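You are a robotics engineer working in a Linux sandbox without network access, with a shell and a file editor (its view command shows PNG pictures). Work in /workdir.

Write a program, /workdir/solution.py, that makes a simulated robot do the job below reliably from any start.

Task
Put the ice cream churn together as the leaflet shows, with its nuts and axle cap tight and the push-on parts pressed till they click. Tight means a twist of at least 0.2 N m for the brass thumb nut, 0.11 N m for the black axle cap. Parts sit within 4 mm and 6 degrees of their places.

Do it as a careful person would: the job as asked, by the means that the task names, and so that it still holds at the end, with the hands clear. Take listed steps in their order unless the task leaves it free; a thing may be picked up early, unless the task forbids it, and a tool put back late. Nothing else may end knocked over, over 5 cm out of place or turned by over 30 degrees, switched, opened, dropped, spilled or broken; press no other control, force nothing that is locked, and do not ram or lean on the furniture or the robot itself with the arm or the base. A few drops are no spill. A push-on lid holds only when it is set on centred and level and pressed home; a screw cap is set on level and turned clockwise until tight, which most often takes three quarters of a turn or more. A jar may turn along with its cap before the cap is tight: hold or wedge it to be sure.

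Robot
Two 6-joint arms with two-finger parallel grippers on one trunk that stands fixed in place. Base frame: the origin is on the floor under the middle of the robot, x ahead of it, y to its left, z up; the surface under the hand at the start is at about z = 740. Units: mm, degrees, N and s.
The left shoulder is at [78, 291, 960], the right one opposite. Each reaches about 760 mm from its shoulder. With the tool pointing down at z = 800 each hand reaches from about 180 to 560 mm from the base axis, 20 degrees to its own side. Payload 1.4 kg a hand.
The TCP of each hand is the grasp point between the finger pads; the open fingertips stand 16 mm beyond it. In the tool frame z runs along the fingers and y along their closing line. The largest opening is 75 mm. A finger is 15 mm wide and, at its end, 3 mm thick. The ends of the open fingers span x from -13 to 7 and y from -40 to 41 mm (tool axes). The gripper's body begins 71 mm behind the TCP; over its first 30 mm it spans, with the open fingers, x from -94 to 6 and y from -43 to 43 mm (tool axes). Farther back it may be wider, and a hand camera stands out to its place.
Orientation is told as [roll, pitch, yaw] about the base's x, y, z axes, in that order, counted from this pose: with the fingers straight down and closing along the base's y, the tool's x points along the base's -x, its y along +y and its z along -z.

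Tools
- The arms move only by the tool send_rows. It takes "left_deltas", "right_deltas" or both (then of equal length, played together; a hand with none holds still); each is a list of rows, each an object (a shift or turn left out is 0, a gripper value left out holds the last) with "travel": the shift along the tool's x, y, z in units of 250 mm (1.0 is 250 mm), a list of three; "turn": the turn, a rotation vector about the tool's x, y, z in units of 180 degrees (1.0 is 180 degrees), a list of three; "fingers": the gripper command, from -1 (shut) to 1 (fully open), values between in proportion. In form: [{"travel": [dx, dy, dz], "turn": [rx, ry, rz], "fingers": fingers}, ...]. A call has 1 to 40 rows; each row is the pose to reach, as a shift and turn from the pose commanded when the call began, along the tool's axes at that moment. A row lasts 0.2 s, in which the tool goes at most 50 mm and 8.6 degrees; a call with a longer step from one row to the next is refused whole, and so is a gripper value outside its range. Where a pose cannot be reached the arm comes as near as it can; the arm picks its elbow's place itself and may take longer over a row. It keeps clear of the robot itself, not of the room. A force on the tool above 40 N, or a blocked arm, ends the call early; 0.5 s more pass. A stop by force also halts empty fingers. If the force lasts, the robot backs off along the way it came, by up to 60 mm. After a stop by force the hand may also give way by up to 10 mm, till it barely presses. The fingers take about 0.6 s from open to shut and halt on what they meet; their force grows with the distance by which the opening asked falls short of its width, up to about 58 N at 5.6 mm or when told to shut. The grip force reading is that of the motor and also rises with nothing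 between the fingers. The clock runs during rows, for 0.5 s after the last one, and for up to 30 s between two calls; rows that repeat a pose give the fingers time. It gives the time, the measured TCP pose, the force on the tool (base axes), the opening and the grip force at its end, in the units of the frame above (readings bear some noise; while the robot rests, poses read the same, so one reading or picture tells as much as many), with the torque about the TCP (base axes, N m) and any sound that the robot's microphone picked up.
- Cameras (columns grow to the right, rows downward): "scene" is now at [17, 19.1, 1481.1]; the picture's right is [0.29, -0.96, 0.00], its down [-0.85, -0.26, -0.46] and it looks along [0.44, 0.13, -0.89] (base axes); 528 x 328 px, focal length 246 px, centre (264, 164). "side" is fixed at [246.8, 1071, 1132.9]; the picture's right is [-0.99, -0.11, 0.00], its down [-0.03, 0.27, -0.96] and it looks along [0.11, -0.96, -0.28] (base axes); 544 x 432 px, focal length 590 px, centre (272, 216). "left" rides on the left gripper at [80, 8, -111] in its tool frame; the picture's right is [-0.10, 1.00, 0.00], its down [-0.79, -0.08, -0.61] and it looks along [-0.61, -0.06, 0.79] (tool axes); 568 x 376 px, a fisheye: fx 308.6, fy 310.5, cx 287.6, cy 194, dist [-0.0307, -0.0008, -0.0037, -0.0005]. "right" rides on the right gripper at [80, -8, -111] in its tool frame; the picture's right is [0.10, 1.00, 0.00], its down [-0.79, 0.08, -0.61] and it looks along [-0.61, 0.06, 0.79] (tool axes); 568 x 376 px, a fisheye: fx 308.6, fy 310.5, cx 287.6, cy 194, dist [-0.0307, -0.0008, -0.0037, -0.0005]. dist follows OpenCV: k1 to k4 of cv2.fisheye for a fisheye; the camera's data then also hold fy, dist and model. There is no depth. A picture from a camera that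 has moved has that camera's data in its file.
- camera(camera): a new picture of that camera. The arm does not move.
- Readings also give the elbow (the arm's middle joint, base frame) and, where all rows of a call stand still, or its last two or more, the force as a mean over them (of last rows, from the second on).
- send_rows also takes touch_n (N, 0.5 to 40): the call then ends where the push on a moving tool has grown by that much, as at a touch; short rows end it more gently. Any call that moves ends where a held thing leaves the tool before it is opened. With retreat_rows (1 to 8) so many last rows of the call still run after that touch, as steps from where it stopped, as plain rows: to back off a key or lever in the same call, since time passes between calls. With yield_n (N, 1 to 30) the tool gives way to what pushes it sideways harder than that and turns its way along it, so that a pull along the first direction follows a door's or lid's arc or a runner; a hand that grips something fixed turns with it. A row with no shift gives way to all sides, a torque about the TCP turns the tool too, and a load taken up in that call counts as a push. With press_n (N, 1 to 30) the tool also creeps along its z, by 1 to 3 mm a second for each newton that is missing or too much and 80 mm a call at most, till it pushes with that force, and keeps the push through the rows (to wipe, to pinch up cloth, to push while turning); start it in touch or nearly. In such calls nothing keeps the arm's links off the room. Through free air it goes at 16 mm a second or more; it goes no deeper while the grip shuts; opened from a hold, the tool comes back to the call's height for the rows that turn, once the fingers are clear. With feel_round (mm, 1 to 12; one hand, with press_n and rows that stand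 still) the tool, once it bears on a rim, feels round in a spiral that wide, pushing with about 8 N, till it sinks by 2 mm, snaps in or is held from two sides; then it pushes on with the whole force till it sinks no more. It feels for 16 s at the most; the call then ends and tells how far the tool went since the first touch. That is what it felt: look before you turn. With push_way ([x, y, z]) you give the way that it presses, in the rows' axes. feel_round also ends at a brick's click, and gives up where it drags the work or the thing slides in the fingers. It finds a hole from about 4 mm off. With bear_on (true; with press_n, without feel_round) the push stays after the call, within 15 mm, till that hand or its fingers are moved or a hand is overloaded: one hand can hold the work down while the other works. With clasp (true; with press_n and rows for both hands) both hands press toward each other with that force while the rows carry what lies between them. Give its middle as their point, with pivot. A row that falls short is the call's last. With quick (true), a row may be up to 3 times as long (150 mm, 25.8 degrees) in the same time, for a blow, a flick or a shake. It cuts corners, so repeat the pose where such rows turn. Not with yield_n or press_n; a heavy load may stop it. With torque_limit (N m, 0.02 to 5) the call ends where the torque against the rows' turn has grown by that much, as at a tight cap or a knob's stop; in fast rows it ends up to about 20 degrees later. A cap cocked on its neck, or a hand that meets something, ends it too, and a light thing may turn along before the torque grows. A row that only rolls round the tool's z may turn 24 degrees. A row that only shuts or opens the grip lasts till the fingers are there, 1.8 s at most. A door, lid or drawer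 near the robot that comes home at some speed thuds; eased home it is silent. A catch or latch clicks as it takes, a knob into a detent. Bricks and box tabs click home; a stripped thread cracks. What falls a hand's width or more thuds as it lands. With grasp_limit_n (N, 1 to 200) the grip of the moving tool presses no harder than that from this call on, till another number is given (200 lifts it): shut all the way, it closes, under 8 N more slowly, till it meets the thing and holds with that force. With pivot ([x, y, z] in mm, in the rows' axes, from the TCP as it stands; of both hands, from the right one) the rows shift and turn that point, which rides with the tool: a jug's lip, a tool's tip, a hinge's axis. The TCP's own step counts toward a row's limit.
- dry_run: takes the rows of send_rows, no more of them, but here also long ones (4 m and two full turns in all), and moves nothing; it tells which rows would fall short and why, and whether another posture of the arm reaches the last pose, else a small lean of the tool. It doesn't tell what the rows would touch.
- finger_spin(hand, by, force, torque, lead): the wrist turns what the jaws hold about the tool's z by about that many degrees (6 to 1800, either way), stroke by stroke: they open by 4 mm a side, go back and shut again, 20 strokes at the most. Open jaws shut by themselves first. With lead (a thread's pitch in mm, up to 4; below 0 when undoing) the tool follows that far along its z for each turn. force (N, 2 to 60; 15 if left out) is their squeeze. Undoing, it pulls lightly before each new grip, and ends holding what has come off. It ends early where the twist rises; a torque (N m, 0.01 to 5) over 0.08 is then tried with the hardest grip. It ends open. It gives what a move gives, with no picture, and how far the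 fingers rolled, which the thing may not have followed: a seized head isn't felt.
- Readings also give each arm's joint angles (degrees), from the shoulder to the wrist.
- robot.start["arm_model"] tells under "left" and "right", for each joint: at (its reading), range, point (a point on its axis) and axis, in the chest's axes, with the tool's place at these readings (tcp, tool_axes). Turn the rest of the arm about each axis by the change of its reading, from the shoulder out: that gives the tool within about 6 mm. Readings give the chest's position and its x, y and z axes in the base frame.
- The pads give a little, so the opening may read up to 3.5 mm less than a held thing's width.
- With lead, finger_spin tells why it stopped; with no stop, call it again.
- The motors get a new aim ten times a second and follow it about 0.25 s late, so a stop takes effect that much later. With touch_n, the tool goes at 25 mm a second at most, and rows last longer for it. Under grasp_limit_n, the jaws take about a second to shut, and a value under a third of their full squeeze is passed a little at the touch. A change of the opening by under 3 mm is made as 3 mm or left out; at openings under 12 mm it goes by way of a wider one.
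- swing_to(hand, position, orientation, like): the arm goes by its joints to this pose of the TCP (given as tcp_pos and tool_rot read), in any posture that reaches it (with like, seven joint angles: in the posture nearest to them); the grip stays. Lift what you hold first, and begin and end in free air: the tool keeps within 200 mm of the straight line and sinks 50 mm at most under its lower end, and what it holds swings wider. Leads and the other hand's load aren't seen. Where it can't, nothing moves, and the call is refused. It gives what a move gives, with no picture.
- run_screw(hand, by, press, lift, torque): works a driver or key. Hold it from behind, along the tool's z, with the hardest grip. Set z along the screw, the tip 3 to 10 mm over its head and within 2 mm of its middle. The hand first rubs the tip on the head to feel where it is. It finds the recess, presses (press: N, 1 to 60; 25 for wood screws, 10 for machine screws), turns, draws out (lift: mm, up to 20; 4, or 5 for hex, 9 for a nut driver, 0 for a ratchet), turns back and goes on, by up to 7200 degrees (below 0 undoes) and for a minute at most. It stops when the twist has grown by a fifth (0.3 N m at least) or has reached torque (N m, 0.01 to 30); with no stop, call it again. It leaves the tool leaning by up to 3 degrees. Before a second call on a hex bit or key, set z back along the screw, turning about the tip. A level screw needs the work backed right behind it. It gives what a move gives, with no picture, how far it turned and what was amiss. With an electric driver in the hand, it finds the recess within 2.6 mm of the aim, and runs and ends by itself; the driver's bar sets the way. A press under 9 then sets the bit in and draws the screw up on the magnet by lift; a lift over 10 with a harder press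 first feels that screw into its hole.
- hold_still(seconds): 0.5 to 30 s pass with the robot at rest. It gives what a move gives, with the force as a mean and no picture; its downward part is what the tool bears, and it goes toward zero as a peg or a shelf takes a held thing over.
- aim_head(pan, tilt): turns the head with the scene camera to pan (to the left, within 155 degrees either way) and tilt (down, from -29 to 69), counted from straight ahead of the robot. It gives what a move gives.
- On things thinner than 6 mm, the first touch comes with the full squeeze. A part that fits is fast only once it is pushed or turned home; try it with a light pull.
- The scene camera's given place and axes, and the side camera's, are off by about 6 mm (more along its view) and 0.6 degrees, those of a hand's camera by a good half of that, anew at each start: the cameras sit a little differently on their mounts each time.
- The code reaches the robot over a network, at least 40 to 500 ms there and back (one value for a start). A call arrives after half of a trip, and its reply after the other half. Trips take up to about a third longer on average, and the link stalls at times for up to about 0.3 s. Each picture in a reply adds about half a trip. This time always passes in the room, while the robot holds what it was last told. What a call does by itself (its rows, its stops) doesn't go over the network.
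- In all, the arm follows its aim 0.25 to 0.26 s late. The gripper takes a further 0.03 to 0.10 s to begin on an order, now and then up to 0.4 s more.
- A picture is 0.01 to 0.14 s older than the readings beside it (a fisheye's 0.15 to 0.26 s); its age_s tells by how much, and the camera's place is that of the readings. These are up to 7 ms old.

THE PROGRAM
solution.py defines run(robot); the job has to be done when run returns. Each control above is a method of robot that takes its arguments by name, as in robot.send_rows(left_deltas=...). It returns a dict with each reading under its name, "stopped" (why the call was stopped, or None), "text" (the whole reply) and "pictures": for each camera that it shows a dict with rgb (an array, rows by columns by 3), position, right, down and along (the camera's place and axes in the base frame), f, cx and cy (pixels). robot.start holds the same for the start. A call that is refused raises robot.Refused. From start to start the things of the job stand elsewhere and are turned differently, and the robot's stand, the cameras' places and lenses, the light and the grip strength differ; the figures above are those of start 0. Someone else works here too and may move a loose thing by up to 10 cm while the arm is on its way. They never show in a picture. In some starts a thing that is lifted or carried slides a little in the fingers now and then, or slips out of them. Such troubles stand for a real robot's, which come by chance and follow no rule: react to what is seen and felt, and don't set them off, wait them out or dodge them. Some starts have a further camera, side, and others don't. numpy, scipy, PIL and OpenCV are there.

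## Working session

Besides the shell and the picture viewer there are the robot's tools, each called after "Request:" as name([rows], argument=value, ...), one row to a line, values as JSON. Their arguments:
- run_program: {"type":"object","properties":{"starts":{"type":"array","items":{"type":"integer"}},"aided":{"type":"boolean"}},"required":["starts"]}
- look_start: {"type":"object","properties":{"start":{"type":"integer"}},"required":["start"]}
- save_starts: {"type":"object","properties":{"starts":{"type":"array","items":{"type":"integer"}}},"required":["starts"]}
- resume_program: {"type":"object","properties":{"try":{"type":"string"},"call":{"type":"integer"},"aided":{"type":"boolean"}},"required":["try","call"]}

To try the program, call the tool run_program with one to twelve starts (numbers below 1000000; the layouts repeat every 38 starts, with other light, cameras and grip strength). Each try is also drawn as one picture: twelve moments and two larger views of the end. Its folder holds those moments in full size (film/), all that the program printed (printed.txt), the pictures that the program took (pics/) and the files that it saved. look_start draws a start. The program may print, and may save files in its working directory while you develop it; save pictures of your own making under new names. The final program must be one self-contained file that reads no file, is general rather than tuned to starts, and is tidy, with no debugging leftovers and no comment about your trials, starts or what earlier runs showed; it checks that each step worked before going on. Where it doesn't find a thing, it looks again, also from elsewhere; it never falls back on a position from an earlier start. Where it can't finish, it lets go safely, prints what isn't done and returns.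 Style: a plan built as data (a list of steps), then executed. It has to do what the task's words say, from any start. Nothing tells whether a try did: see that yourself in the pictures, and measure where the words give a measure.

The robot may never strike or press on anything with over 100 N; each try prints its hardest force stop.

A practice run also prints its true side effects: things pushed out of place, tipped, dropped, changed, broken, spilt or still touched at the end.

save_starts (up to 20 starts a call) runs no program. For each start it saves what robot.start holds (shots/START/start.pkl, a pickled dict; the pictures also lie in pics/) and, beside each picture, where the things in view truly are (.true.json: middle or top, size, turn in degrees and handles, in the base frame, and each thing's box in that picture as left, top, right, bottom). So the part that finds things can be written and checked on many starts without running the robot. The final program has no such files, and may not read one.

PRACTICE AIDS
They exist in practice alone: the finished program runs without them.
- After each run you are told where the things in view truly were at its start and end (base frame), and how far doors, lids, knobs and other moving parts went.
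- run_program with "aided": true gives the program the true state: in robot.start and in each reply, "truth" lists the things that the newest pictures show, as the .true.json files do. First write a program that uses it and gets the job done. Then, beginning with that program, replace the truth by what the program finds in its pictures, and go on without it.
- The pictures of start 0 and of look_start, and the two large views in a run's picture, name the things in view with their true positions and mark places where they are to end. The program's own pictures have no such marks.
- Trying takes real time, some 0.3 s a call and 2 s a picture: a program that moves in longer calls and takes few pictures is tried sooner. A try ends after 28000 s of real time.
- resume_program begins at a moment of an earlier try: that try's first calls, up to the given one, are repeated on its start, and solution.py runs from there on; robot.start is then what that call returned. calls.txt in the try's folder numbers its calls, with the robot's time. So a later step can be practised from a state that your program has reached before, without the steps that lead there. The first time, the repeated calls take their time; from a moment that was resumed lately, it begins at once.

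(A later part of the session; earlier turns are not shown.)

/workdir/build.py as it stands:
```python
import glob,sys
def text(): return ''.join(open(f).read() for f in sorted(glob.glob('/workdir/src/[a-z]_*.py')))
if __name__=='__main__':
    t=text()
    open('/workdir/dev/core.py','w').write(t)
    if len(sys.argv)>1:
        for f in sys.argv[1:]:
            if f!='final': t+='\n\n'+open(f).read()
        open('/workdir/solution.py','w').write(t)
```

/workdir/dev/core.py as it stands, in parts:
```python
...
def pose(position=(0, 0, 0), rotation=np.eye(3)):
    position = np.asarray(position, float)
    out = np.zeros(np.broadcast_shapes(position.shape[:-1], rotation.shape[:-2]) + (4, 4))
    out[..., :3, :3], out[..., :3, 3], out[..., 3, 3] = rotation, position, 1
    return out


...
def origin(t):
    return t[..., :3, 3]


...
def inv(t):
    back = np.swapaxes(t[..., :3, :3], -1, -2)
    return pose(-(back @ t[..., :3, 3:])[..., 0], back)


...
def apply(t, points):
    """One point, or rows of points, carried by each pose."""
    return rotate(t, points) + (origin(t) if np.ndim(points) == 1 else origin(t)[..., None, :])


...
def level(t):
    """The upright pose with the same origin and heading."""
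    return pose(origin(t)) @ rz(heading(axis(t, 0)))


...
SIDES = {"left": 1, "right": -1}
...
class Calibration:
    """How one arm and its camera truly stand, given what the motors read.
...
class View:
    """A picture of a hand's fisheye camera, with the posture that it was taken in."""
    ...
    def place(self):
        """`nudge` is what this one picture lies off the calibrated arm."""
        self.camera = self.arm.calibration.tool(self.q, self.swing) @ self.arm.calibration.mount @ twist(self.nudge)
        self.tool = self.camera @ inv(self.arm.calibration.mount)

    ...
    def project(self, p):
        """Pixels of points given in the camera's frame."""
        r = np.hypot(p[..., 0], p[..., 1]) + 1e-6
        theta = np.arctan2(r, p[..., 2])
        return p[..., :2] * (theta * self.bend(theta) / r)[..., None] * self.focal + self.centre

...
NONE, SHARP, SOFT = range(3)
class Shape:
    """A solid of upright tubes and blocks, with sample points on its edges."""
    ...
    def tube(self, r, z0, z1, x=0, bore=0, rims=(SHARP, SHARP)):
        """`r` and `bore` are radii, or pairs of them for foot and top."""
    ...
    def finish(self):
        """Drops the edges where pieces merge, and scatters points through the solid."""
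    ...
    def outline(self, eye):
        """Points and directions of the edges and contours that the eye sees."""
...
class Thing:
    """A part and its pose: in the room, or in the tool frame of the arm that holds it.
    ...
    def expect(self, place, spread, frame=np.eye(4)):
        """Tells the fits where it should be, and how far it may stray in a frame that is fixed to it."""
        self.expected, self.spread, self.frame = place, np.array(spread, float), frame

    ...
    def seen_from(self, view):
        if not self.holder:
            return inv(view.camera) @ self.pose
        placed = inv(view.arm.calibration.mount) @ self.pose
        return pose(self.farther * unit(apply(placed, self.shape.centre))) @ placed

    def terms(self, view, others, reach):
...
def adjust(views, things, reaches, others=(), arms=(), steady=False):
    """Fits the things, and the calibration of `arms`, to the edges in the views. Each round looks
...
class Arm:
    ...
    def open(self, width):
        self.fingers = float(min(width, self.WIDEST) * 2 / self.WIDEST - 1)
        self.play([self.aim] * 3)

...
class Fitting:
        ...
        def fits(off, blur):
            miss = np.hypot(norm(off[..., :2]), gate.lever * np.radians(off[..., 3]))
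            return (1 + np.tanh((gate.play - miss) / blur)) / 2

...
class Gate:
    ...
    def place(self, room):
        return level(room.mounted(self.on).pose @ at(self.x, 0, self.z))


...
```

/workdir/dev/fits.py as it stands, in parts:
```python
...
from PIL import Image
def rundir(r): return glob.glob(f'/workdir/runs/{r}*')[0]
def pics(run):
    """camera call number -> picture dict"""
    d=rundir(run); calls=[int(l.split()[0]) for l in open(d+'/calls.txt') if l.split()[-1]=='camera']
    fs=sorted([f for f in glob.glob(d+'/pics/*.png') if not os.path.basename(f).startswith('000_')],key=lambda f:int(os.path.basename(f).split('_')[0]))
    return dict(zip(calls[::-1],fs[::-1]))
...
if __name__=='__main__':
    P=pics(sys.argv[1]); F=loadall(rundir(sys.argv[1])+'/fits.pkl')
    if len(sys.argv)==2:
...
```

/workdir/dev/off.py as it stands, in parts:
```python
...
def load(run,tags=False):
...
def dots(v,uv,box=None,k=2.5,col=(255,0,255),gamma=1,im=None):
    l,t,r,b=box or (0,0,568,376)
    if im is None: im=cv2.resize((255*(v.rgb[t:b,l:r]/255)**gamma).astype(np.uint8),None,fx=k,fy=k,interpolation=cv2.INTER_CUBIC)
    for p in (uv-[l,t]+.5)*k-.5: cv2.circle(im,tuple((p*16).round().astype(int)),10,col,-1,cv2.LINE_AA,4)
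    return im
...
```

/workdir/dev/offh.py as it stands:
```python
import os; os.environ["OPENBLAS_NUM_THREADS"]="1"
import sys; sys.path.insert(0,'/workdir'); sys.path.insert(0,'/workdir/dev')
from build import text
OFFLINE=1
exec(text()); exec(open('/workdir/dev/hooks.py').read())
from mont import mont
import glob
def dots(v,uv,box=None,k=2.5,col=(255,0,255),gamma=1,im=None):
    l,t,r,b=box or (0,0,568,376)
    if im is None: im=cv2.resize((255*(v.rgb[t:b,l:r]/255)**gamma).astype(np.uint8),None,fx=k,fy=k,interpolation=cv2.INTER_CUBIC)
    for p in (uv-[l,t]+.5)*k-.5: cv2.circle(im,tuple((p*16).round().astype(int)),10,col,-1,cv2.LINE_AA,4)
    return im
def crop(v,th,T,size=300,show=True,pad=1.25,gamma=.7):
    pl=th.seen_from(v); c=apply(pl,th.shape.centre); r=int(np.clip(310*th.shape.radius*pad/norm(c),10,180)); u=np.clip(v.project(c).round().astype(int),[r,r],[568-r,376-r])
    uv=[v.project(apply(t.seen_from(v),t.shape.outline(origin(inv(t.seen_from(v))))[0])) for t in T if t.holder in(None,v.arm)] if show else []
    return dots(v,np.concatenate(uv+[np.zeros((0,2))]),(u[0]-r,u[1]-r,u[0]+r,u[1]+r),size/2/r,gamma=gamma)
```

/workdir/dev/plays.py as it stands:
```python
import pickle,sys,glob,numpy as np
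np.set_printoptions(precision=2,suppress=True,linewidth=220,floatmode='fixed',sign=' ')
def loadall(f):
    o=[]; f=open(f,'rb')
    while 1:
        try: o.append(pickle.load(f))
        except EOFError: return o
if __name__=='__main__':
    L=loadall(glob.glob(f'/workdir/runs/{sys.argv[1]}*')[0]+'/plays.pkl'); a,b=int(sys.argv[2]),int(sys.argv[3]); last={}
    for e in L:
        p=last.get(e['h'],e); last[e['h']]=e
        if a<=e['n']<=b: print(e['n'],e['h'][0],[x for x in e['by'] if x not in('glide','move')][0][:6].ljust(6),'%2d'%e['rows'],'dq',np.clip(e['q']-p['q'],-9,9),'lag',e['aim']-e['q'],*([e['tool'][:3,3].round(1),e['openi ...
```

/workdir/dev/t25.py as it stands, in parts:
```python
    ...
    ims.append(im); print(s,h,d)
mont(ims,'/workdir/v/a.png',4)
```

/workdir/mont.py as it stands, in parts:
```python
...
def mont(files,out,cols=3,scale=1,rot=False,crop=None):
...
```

```bash
cd /workdir; cut -c1-150 runs/031_start0/log.txt | grep -v '   bear' | awk '$1>=528 && $1<=700 || $1>=1300 && $1<=1400 || $1>=1740 && $1<=1960' | cut -c1-4,11-; grep -c poke runs/031_start0/log.txt; grep -E 'drag|churn p' runs/031_start0/log.txt | head -3
```

```text
 528  churn pail (304.8 95.4 813.8 y-1 t0.1 m0.57) T(304 97 815 y178 t0) bridge (305.6 95.8 894.1 y-1 t0.1 m0.50) T(305 97 895 y-1 t0)
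 528 == 4 nut cpu 57
 528  plan right cost 3.2 hold (0, 0, 9) tilt 25 direct
 537  inspect nut (262.4 -260.1 752.1 y10 t19.5 m0.43) T(261 -257 750 y-64 t25)
 537  plan right cost 3.1 hold (0, 0, 9) tilt 20 direct
 545  hold nut (262.2 -260.1 752.6 y10 t21.9 m0.50) T(259 -257 750 y-62 t27) off [-1.28 -1.98 -0.44] 25.3
 547  picked [-0.6 -0.  -0.1 -0.9 -7.  -0.6] far -0.3 m 0.53
 547 == fit nut cpu 58
 550     follow [ 0.6 -0.  -0.9  0.2  1.2  0.1] m 0.46
 550  approach nut (395.4 91.6 908.2 y-122 t1.2 m0.46) T(395 93 905 y163 t2) drift [-0.8  0.5  0.7 -0.2  0.  -0. ] q [ 38.  52.  51.  72.  64. 1
 551   lower 6.0 [ 1.1 -0.5  3.7 -0.3]
 559   poke aim [4.  0.1 0. ] got [4.2 1.8 4.3 0.3] tilt 1.5 m 0.50 T(398 96 898 y164 t1)
 568   poke aim [-0.   0.1  0. ] got [-0.1 -0.2 -0.5  0.2] tilt 1.5 m 0.45 T(394 94 893 y164 t0)
 578     follow [-0.2 -0.1  0.7  0.3 -1.1  0.2] m 0.54
 578   poke aim [-0.1  0.1  0. ] got [-0.3 -0.4 -1.2  0.5] tilt 0.9 m 0.54 T(394 94 893 y164 t0)
 588   poke aim [0.2 0.2 0. ] got [-0.2 -0.4 -1.1  0.1] tilt 1.1 m 0.51 T(394 94 893 y164 t0)
 598   poke aim [0.5 0.1 0. ] got [2.8 2.  3.8 0.2] tilt 1.3 m 0.45 T(397 96 898 y164 t2)
 607     follow [-0.2 -0.   0.6  0.1  1.1  0.1] m 0.55
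 607   poke aim [-0.  -0.2  0. ] got [-0.1 -0.2 -1.7  0.3] tilt 0.9 m 0.55 T(394 93 893 y164 t0)
 617   poke aim [-0.2  0.1  0. ] got [ 0.  -0.4 -1.4  0.3] tilt 0.6 m 0.55 T(394 93 893 y163 t0)
 627   poke aim [-0.2  0.1  0. ] got [-0.3 -0.1 -0.9  0.2] tilt 0.4 m 0.56 T(394 93 893 y163 t0)
 637   poke aim [-0.2  0.1  0. ] got [-0.1 -0.1 -1.   0.1] tilt 0.4 m 0.51 T(394 93 893 y163 t0)
 647   poke aim [-0.2  0.1  0. ] got [-0.2 -0.1 -1.   0.2] tilt 0.4 m 0.55 T(395 92 893 y163 t0)
 657   poke aim [-0.2  0.1  0. ] got [-0.1 -0.2 -1.1 -0.1] tilt 0.4 m 0.54 T(395 92 893 y163 t0)
 668   poke aim [-0.2  0.1  0. ] got [ 0.5 -1.7 -1.5 -0.8] tilt 0.5 m 0.53 T(395 92 893 y163 t0)
 679   poke aim [ 1.3 -0.1  0. ] got [2.5 3.5 3.3 0.6] tilt 0.9 m 0.51 T(397 96 898 y164 t1)
 688   poke aim [-0.  -0.2  0. ] got [-0.1 -0.2 -1.   0.5] tilt 0.6 m 0.58 T(395 92 893 y163 t0)
 698   poke aim [-0.  -0.2  0. ] got [-0.1 -0.3 -1.2 -0.1] tilt 0.6 m 0.56 T(395 92 893 y163 t0)
1302   poke aim [ 0.4 -0.1  0. ] got [ 0.7 -2.4 -2.5 -0.3] tilt 1.4 m 0.55 T(398 80 893 y159 t0)
1312   poke aim [-1.2  0.2  0. ] got [-0.1  2.   2.7  0.1] tilt 0.9 m 0.51 T(398 85 898 y159 t1)
1312 !! trouble the nut does not go on ['run', 'persist', 'carry_out', 'run', 'seek']
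1312  recover
1322  churn pail (308.9 89.3 815.6 y-7 t0.1 m0.62) T(309 91 815 y173 t0)
1322 == 4 nut cpu 75
1322 == fit nut cpu 75
1324  approach nut (397.9 78.1 911.7 y-127 t1.5 m0.50) T(398 80 907 y158 t1) drift [ 0.3 -0.2 -0.3  0.1  0.1  0. ] q [ 36.  45.  63.  64.  64. 1
1325   lower 6.0 [-0.5 -0.7  5.7 -0.3]
1333   poke aim [3.9 0.  0. ] got [ 4.7 -0.1  3.2 -0.1] tilt 1.1 m 0.55 T(403 80 898 y158 t2)
1342   poke aim [-0.  0.  0.] got [-0.   0.1 -1.3  0.2] tilt 0.3 m 0.56 T(399 80 893 y158 t0)
1352   poke aim [-0.1  0.1  0. ] got [ 0.2  0.4 -1.3  0.5] tilt 1.4 m 0.59 T(399 80 893 y158 t0)
1362   poke aim [0.1 0.1 0. ] got [ 0.4  0.  -1.1  0.4] tilt 0.3 m 0.53 T(399 80 893 y158 t0)
1372   poke aim [ 0.1 -0.1  0. ] got [ 0.3  0.1 -1.3  0.1] tilt 0.3 m 0.53 T(399 80 893 y158 t0)
1382   poke aim [-0. -0.  0.] got [ 0.3  0.1 -1.6  0.5] tilt 0.2 m 0.53 T(399 80 893 y158 t0)
1392   poke aim [-0.1 -0.   0. ] got [-2.4 -0.5  3.2  0.2] tilt 0.6 m 0.52 T(396 80 898 y158 t1)
1748  churn pail (310.2 89.2 814.3 y-7 t0.2 m0.57) T(310 91 815 y173 t0) nut (397.7 78.2 889.6 y-7 t0.1 m0.27) T(399 80 885 y142 t0)
1748 !! trouble the nut is not on its seat ['_run_code', '<module>', 'run', 'run', 'persist', 'carry_out', 'check_seat']
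1748  recover
1748  release None
1769  churn pail (310.4 89.6 814.5 y-7 t0.2 m0.59) T(310 91 815 y173 t0) nut (398.5 78.4 888.2 y-7 t0.1 m0.33) T(399 80 885 y142 t0)
1769 == 4 nut cpu 85
1784   stroke (33, True) 27 22 12 15 27 34 44 47 T(399 80 885 y141 t0) T(310 91 815 y173 t0)
1784  release None
1823 !! trouble the pail is not where it was ['run', 'persist', 'carry_out', 'check_seat', 'inspect_churn', 'seek_out']
1823  recover
1823  release None
1858  churn pail (310.3 89.4 814.0 y-7 t0.2 m0.54) T(310 91 815 y173 t0) nut (400.4 78.5 888.4 y-7 t0.1 m0.27) T(399 80 885 y141 t0)
1858 == 4 nut cpu 92
1873   stroke (33, True) 28 23 19 9 17 31 45 47 T(399 80 885 y140 t0) T(310 91 815 y173 t0)
1873  release None
1884  churn pail (310.0 89.7 814.5 y-7 t0.1 m0.51) T(310 91 815 y173 t0) nut (399.3 78.5 886.1 y-7 t0.3 m0.43) T(399 80 885 y140 t0)
1884 == 5 nut cpu 93
1884  plan right cost 2.8 hold (0, 0, 9) tilt 20 direct
1892  inspect nut (210.9 -157.4 757.5 y-17 t1.8 m0.53) T(210 -155 755 y-62 t0)
1892  plan right cost 3.1 hold (0, 0, 9) tilt 25 direct
1900  hold nut (210.9 -157.5 758.1 y-17 t1.4 m0.55) T(210 -155 756 y-62 t2) off [ 0.3  -0.39  0.74] 25.3
1902  picked [ 0.4 -0.1  0.8 -0.7 -1.5 -0.6] far -0.8 m 0.48
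1902 == fit nut cpu 93
1904     follow [ 0.9 -0.  -1.3 -0.3  0.5 -0.3] m 0.46
1904  approach nut (222.1 99.1 912.1 y-97 t0.2 m0.46) T(222 101 909 y-143 t2) drift [ 0.  -0.3  0.8  0.1  0.2  0.1] q [54. 34. 80. 64. 65. 91.]
1905   lower 6.0 [ 0.6 -0.4  6.  -0.1]
1913     follow [-0.4  0.1  0.6  0.3  0.6  0.3] m 0.50
1913   poke aim [4.  0.1 0. ] got [ 4.2  0.6  1.7 -0. ] tilt 0.1 m 0.50 T(225 102 897 y-142 t2)
1923   poke aim [-0.1  0.   0. ] got [ 1.1  0.2 -2.7  0.4] tilt 1.5 m 0.49 T(220 102 893 y-142 t0)
1933   poke aim [0.4 0.1 0. ] got [-0.3 -0.2 -2.8  0.4] tilt 1.5 m 0.57 T(220 101 893 y-142 t0)
1943   poke aim [0.2 0.1 0. ] got [-0.4 -0.4 -3.1  0. ] tilt 0.9 m 0.62 T(220 101 893 y-142 t0)
1953   poke aim [-0.  -0.1  0. ] got [-0.3 -0.5 -3.5  0.2] tilt 1.0 m 0.59 T(220 101 893 y-142 t0)
165
  50    77  drag to [295.51  91.38 739.93] -0.0
  56   118  churn pail (435.9 211.6 814.6 y-0 t0.1 m0.52) T(435 212 815 y180 t0)
  79   165  churn pail (304.1 95.8 814.3 y-1 t0.0 m0.52) T(304 97 815 y178 t0)
```

```bash
cd /workdir; cat dev/off.py | head -30; cat > dev/fv.py <<'E'
"""python3 dev/fv.py RUN call [call...] : whole-picture overlays of the last fit that used that view"""
from offh import *
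from plays import loadall
import json
from PIL import Image
class A: drift=np.eye(4)
def rundir(r): return glob.glob(f'/workdir/runs/{r}*')[0] if '_' not in r else f'/workdir/runs/{r.replace("_","_start")}'
@cache
def pics(run):
    d=rundir(run); calls=[int(l.split()[0]) for l in open(d+'/calls.txt') if l.split()[-1]=='camera']
    fs=sorted([f for f in glob.glob(d+'/pics/*.png') if not os.path.basename(f).startswith('000_')],key=lambda f:int(os.path.basename(f).split('_')[0]))
    return dict(zip(calls[::-1],fs[::-1]))
@cache
def fitsof(run): return loadall(rundir(run)+'/fits.pkl')
def picture(run,n):
    f=pics(run)[n]; p=json.load(open(f[:-4]+'.json')); p['rgb']=np.array(Image.open(f).convert('RGB')); return p
def getfit(run,f):
    arms={}; V=[]
    for v in f['views']:
        if v['n'] not in pics(run): continue
        a=arms.setdefault(v['h'],A()); a.name=v['h']; a.side=SIDES[a.name]; a.calibration=Calibration(a.side,*v['cal']); a.q=v['q']; a.swing=v['swing']; a.opening=v['opening']
        w=View(a,picture(run,v['n'])); w.nudge=v['nudge']; w.place(); w.truth=v['truth']; w.n=v['n']; V.append(w)
    T=[]
    for t in f['things']:
        th=Thing(t['kind'],t['pose']); th.holder=t['holder'] and arms.get(t['holder'],A()); th.fit=t['fit']; th.match=t['match']; th.farther=t.get('farther',0); th.expect(*t['prior']); T.append(th)
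    return V,T
def lastfit(run,n,by=None): return [f for f in fitsof(run) if f['views'][-1]['n']==n and by in (None,f['by'])][-1]
def overlay(v,T,k=1.4,box=None,gamma=.75):
    uv=[v.project(apply(t.seen_from(v),t.shape.outline(origin(inv(t.seen_from(v))))[0])) for t in T if t.holder in(None,v.arm)]
    return dots(v,np.concatenate(uv+[np.zeros((0,2))]),box,k,gamma=gamma)
if __name__=='__main__':
    ims=[]
    for a in sys.argv[1:]:
        if '_' in a: run=a; continue
        V,T=getfit(run,lastfit(run,int(a))); v=V[-1]
        T2=[t for t in T if t.fit or t.holder]
        print(a,[(t.kind,round(t.match,2),len(t.terms(v,T,1.5)[1])) for t in T2])
        ims.append(overlay(v,T2))
    mont(ims,'/workdir/v/a.png',2)
E
python3 dev/fv.py 031_29 81 225 129 031_0 559
```

```text
import os; os.environ["OPENBLAS_NUM_THREADS"]="1"
from core import *
import pickle,glob,time,sys,types
sys.path.insert(0,'/workdir'); from mont import mont
np.set_printoptions(precision=2,suppress=True,linewidth=220)
def campose(pic):
    R=np.array([pic['right'],pic['down'],pic['along']],float).T; u,_,v=np.linalg.svd(R); return pose(pic['position'],u@v)
class A: drift=np.eye(4); held=None; swing=0; opening=75.
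def load(run,tags=False):
    L=pickle.load(open(run+'/log.pkl','rb')); arms={}; views=[]; T={}
    for e in L:
        if e['tag'] and not tags: continue
        h=e['h']; p=e['pic']; p['rgb']=cv2.imdecode(p['rgb'],1)
        if h not in arms:
            a=arms[h]=A(); a.name=h; a.side=SIDES[h]; a.calibration=Calibration(SIDES[h],inv(links(SIDES[h],e['q'])[-1])@campose(p)); a.q=np.array([-50.]*6)
        a=arms[h]; a.swing=np.sign(e['q'][0]-a.q[0]); a.q=e['q']; views.append(View(a,p)); views[-1].e=e
        for t in e['truth']:
            if not any(n==t['name'] and norm(np.subtract(c,t['centre']))<5 for n,c in T): T[(t['name'],tuple(t['centre']))]=t
    return list(arms.values()),views,list(T.values())
RUNS=sorted(glob.glob('/workdir/runs/01[12]_*'))
def load8(run):
    from tools_truth import truth
    import os
    cal=pickle.load(open('/workdir/dev/cal008.pkl','rb')); L=pickle.load(open(f'/workdir/runs/{run}/log.pkl','rb')); arms=[]; V=[]
    for h in SIDES:
        a=A(); a.name=h; a.side=SIDES[h]; a.calibration=cal[run,h]; a.q=np.zeros(6); arms.append(a)
        for e in L:
            if e['kind']=='cam' and e['c']==h:
                s=e['state']; r=s[h+'_tool_rot']; q=joints_for(a.side,pose(s[h+'_tcp_pos'])@rz(r[2])@ry(r[1])@rx(r[0])@ry(180))
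                a.swing=np.sign(q[0]-a.q[0]); a.q=q; a.opening=s[h+'_gripper_width']; V.append(View(a,e['pic']))
81 [('pail', 0.19, 306), ('can', 0.28, 142)]
225 [('pail', 0.21, 288), ('can', 0.04, 43), ('dasher', 0.04, 38), ('lid', 0.6, 109)]
129 [('dasher', 0.14, 491)]
559 [('pail', 0.58, 122), ('bridge', 0.64, 272), ('nut', 0.5, 55)]
```

View /workdir/v/a.png

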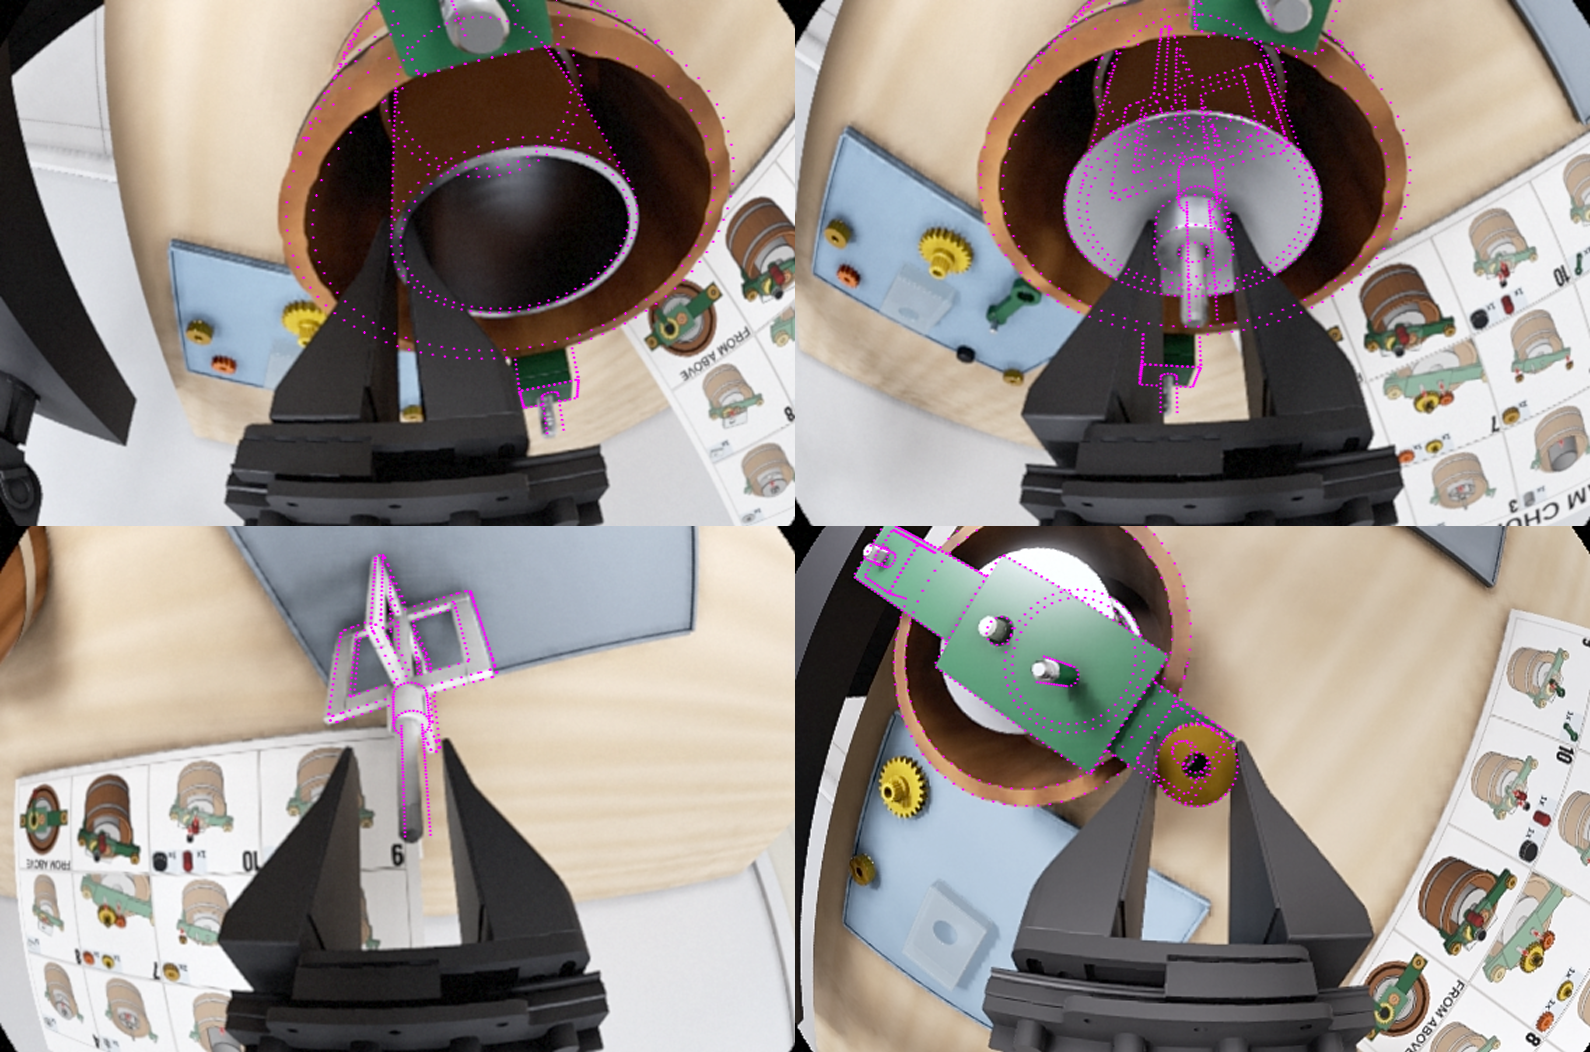

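```bash
cd /workdir; cat > dev/fc.py <<'E'
"""python3 dev/fc.py RUN call[:kind[:pad]] ... : crops of each view of that fit"""
from fv import *
ims=[]
for a in sys.argv[1:]:
    if '_' in a: run=a; continue
    n,*r=a.split(':'); F=[f for f in fitsof(run) if f['views'][-1]['n']==int(n)]; V,T=getfit(run,max(F[::-1],key=lambda f:len(f['views'])))
    th=[t for t in T if (t.kind.startswith(r[0]) if r and r[0] else t.fit)]; th=sorted(th,key=lambda t:not(t.fit or t.holder))[0]
    print(a,th.kind,round(th.match,2))
    for v in V[-3:]: ims+=[crop(v,th,[th],256,s,float(r[1]) if r[1:] else 1.25) for s in (0,1)]
mont(ims,'/workdir/v/a.png',6)
E
python3 dev/fc.py 031_29 391 727:nut 192::0.8 031_0 1892
```

```text
391 nut 0.52
727:nut nut 0.45
192::0.8 lid 0.6
1892 nut 0.53
```

View /workdir/v/a.png

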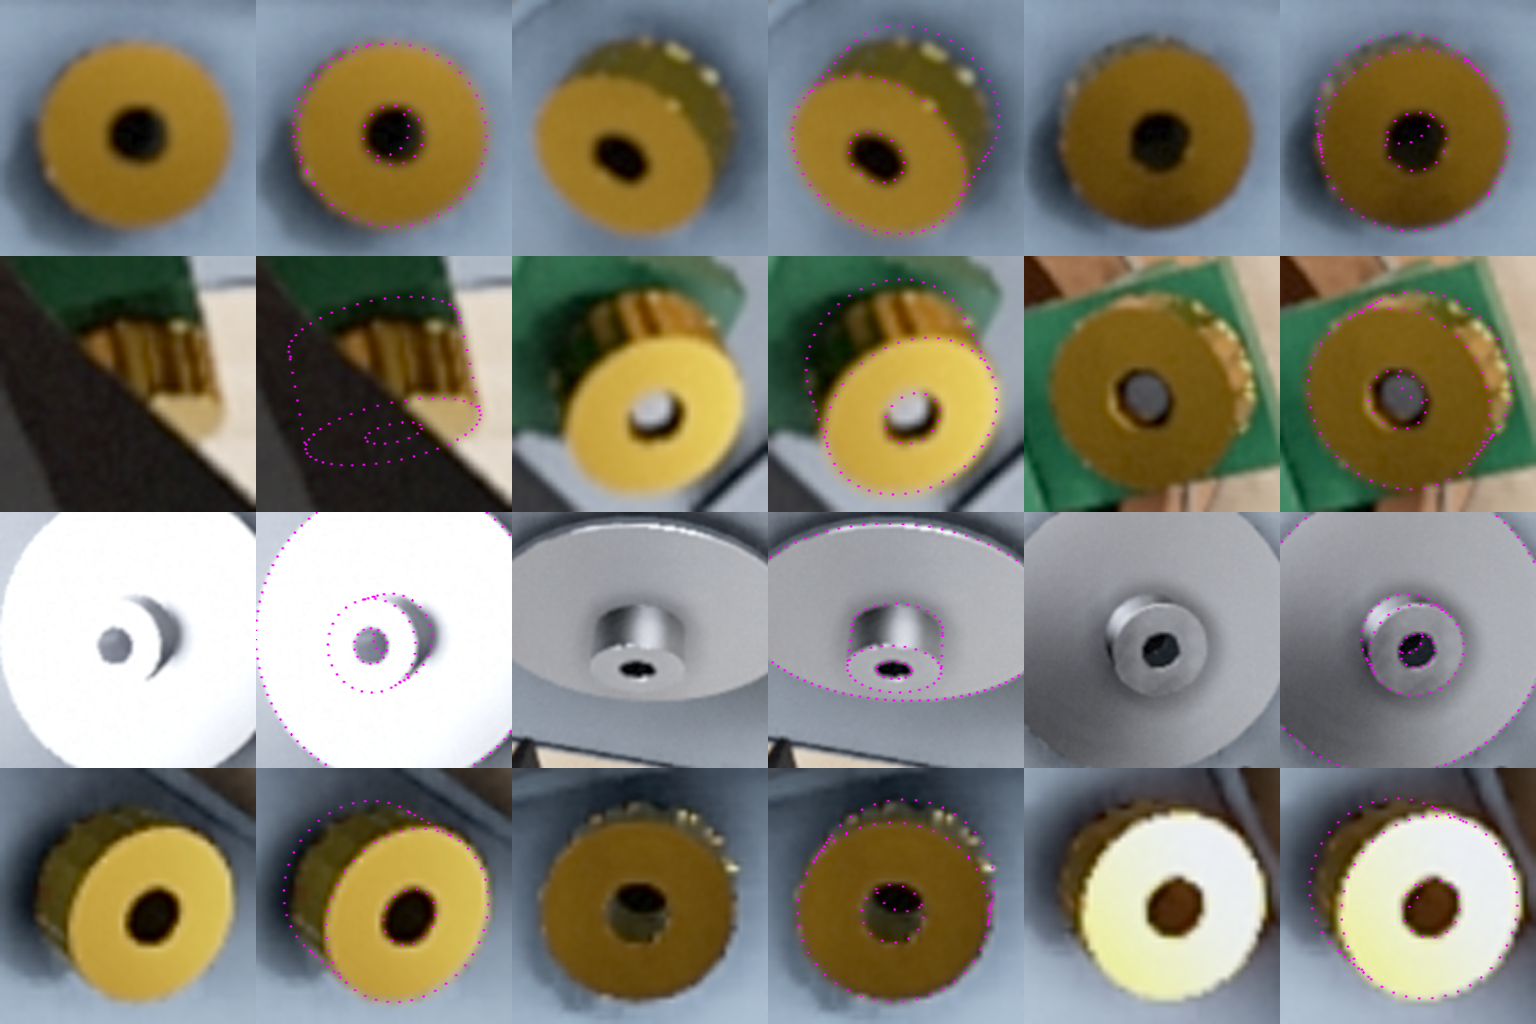

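```bash
cd /workdir; cat > dev/tune.py <<'E'
from fv import *
FOOT={'nut':878,'lid':844,'can':750,'dasher':754,'bridge':870,'pail':740,'small gear':882,'large gear':882,'cover':878,'crank':898,'cap':911,'grip':908}
def cases(runs,kind,limit=3):
    out=[]
    for run in runs:
        for by in('inspect','inspect_churn'):
            F=[f for f in fitsof(run) if f['by']==by and any(t['fit'] and t['kind']==kind for t in f['things'])]
            out+=[(by,)+getfit(run,f) for f in F[:limit]]
    return out
def judge(C,kind,shape):
    m=[];z=[]
    for by,V,T in C:
        th=[t for t in T if t.fit and t.kind==kind][0]; th.shape=shape; p=th.pose
        th.expect(level(p) if by!='inspect' else p,(5,5,5,1,1,10)); adjust(V,[th],(2,1.5,1.5),T,steady=True)
        m.append(th.match); z.append(th.pose[2,3]-(748 if by=='inspect' else FOOT[kind])); th.pose=p
    return np.mean(m),np.array(z)
def tune(C,kind,make,p,steps,rounds=2):
    p=dict(p); best=judge(C,kind,make(**p)); print(p,round(best[0],3),best[1].round(1))
    for r in range(rounds):
        for k,s in steps.items():
            for sg in(1,-1):
                moved=0
                while 1:
                    q={**p,k:round(p[k]+sg*s/2**r,3)}; j=judge(C,kind,make(**q))
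                    if j[0]<=best[0]: break
                    p,best,moved=q,j,1
                if moved: break
        print(p,round(best[0],3),best[1].round(1))
E
cat > dev/t26.py <<'E'
from tune import *
R=['031_29','031_0','031_5']
C=cases(R,'nut',2); print(len(C))
tune(C,'nut',lambda r,r0,z0,b:Shape(2).tube((r0,r),z0,15,bore=b).finish(),dict(r=13.05,r0=13.05,z0=3,b=4.2),dict(z0=1,r=.2,r0=.2,b=.2))
C=cases(R,'lid',1); print(len(C))
tune(C,'lid',lambda R,h,r,b:Shape(3).tube(R,0,h,rims=(NONE,SHARP)).tube(r,h,22,bore=b).finish(),dict(R=45,h=8.5,r=13,b=4.9),dict(h=1,R=.3,r=.3,b=.3))
C=cases(R,'can',1); print(len(C))
tune(C,'can',lambda R,R0,b,h:Shape(4).tube((R0,R),0,h,bore=b).tube(40,0,4,rims=(NONE,NONE)).finish(),dict(R=42,R0=42,b=39,h=100),dict(R=.3,R0=.3,b=.3,h=.6))
E
time python3 dev/t26.py
```

```text
8
{'r': 13.05, 'r0': 13.05, 'z0': 3, 'b': 4.2} 0.482 [ 2.00  2.10  0.50  0.80 -3.00  1.90  5.00  1.20]
{'r': 13.25, 'r0': 12.85, 'z0': 3, 'b': 4.2} 0.5 [ 1.80  1.80  0.50  0.80 -3.10  1.80  4.90  1.00]
{'r': 13.25, 'r0': 12.95, 'z0': 3, 'b': 4.2} 0.503 [ 1.80  1.80  0.50  0.80 -3.10  1.80  4.90  1.00]
4
{'R': 45, 'h': 8.5, 'r': 13, 'b': 4.9} 0.627 [ 0.30  1.20  1.00  1.00]
{'R': 45, 'h': 9.5, 'r': 13, 'b': 4.9} 0.629 [-0.30  0.30  0.30  0.10]
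{'R': 45.15, 'h': 9.0, 'r': 12.85, 'b': 4.9} 0.643 [-0.10  0.50  0.50  0.40]
5
{'R': 42, 'R0': 42, 'b': 39, 'h': 100} 0.566 [ 0.50  0.70  1.00  0.80  1.00]
{'R': 42.3, 'R0': 42, 'b': 39, 'h': 99.4} 0.601 [ 1.00  1.00  1.60  1.00  1.50]
{'R': 42.15, 'R0': 42, 'b': 38.85, 'h': 99.4} 0.603 [ 1.20  1.20  1.70  1.10  1.50]
real	0m11.060s
user	0m10.760s
sys	0m0.203s
```

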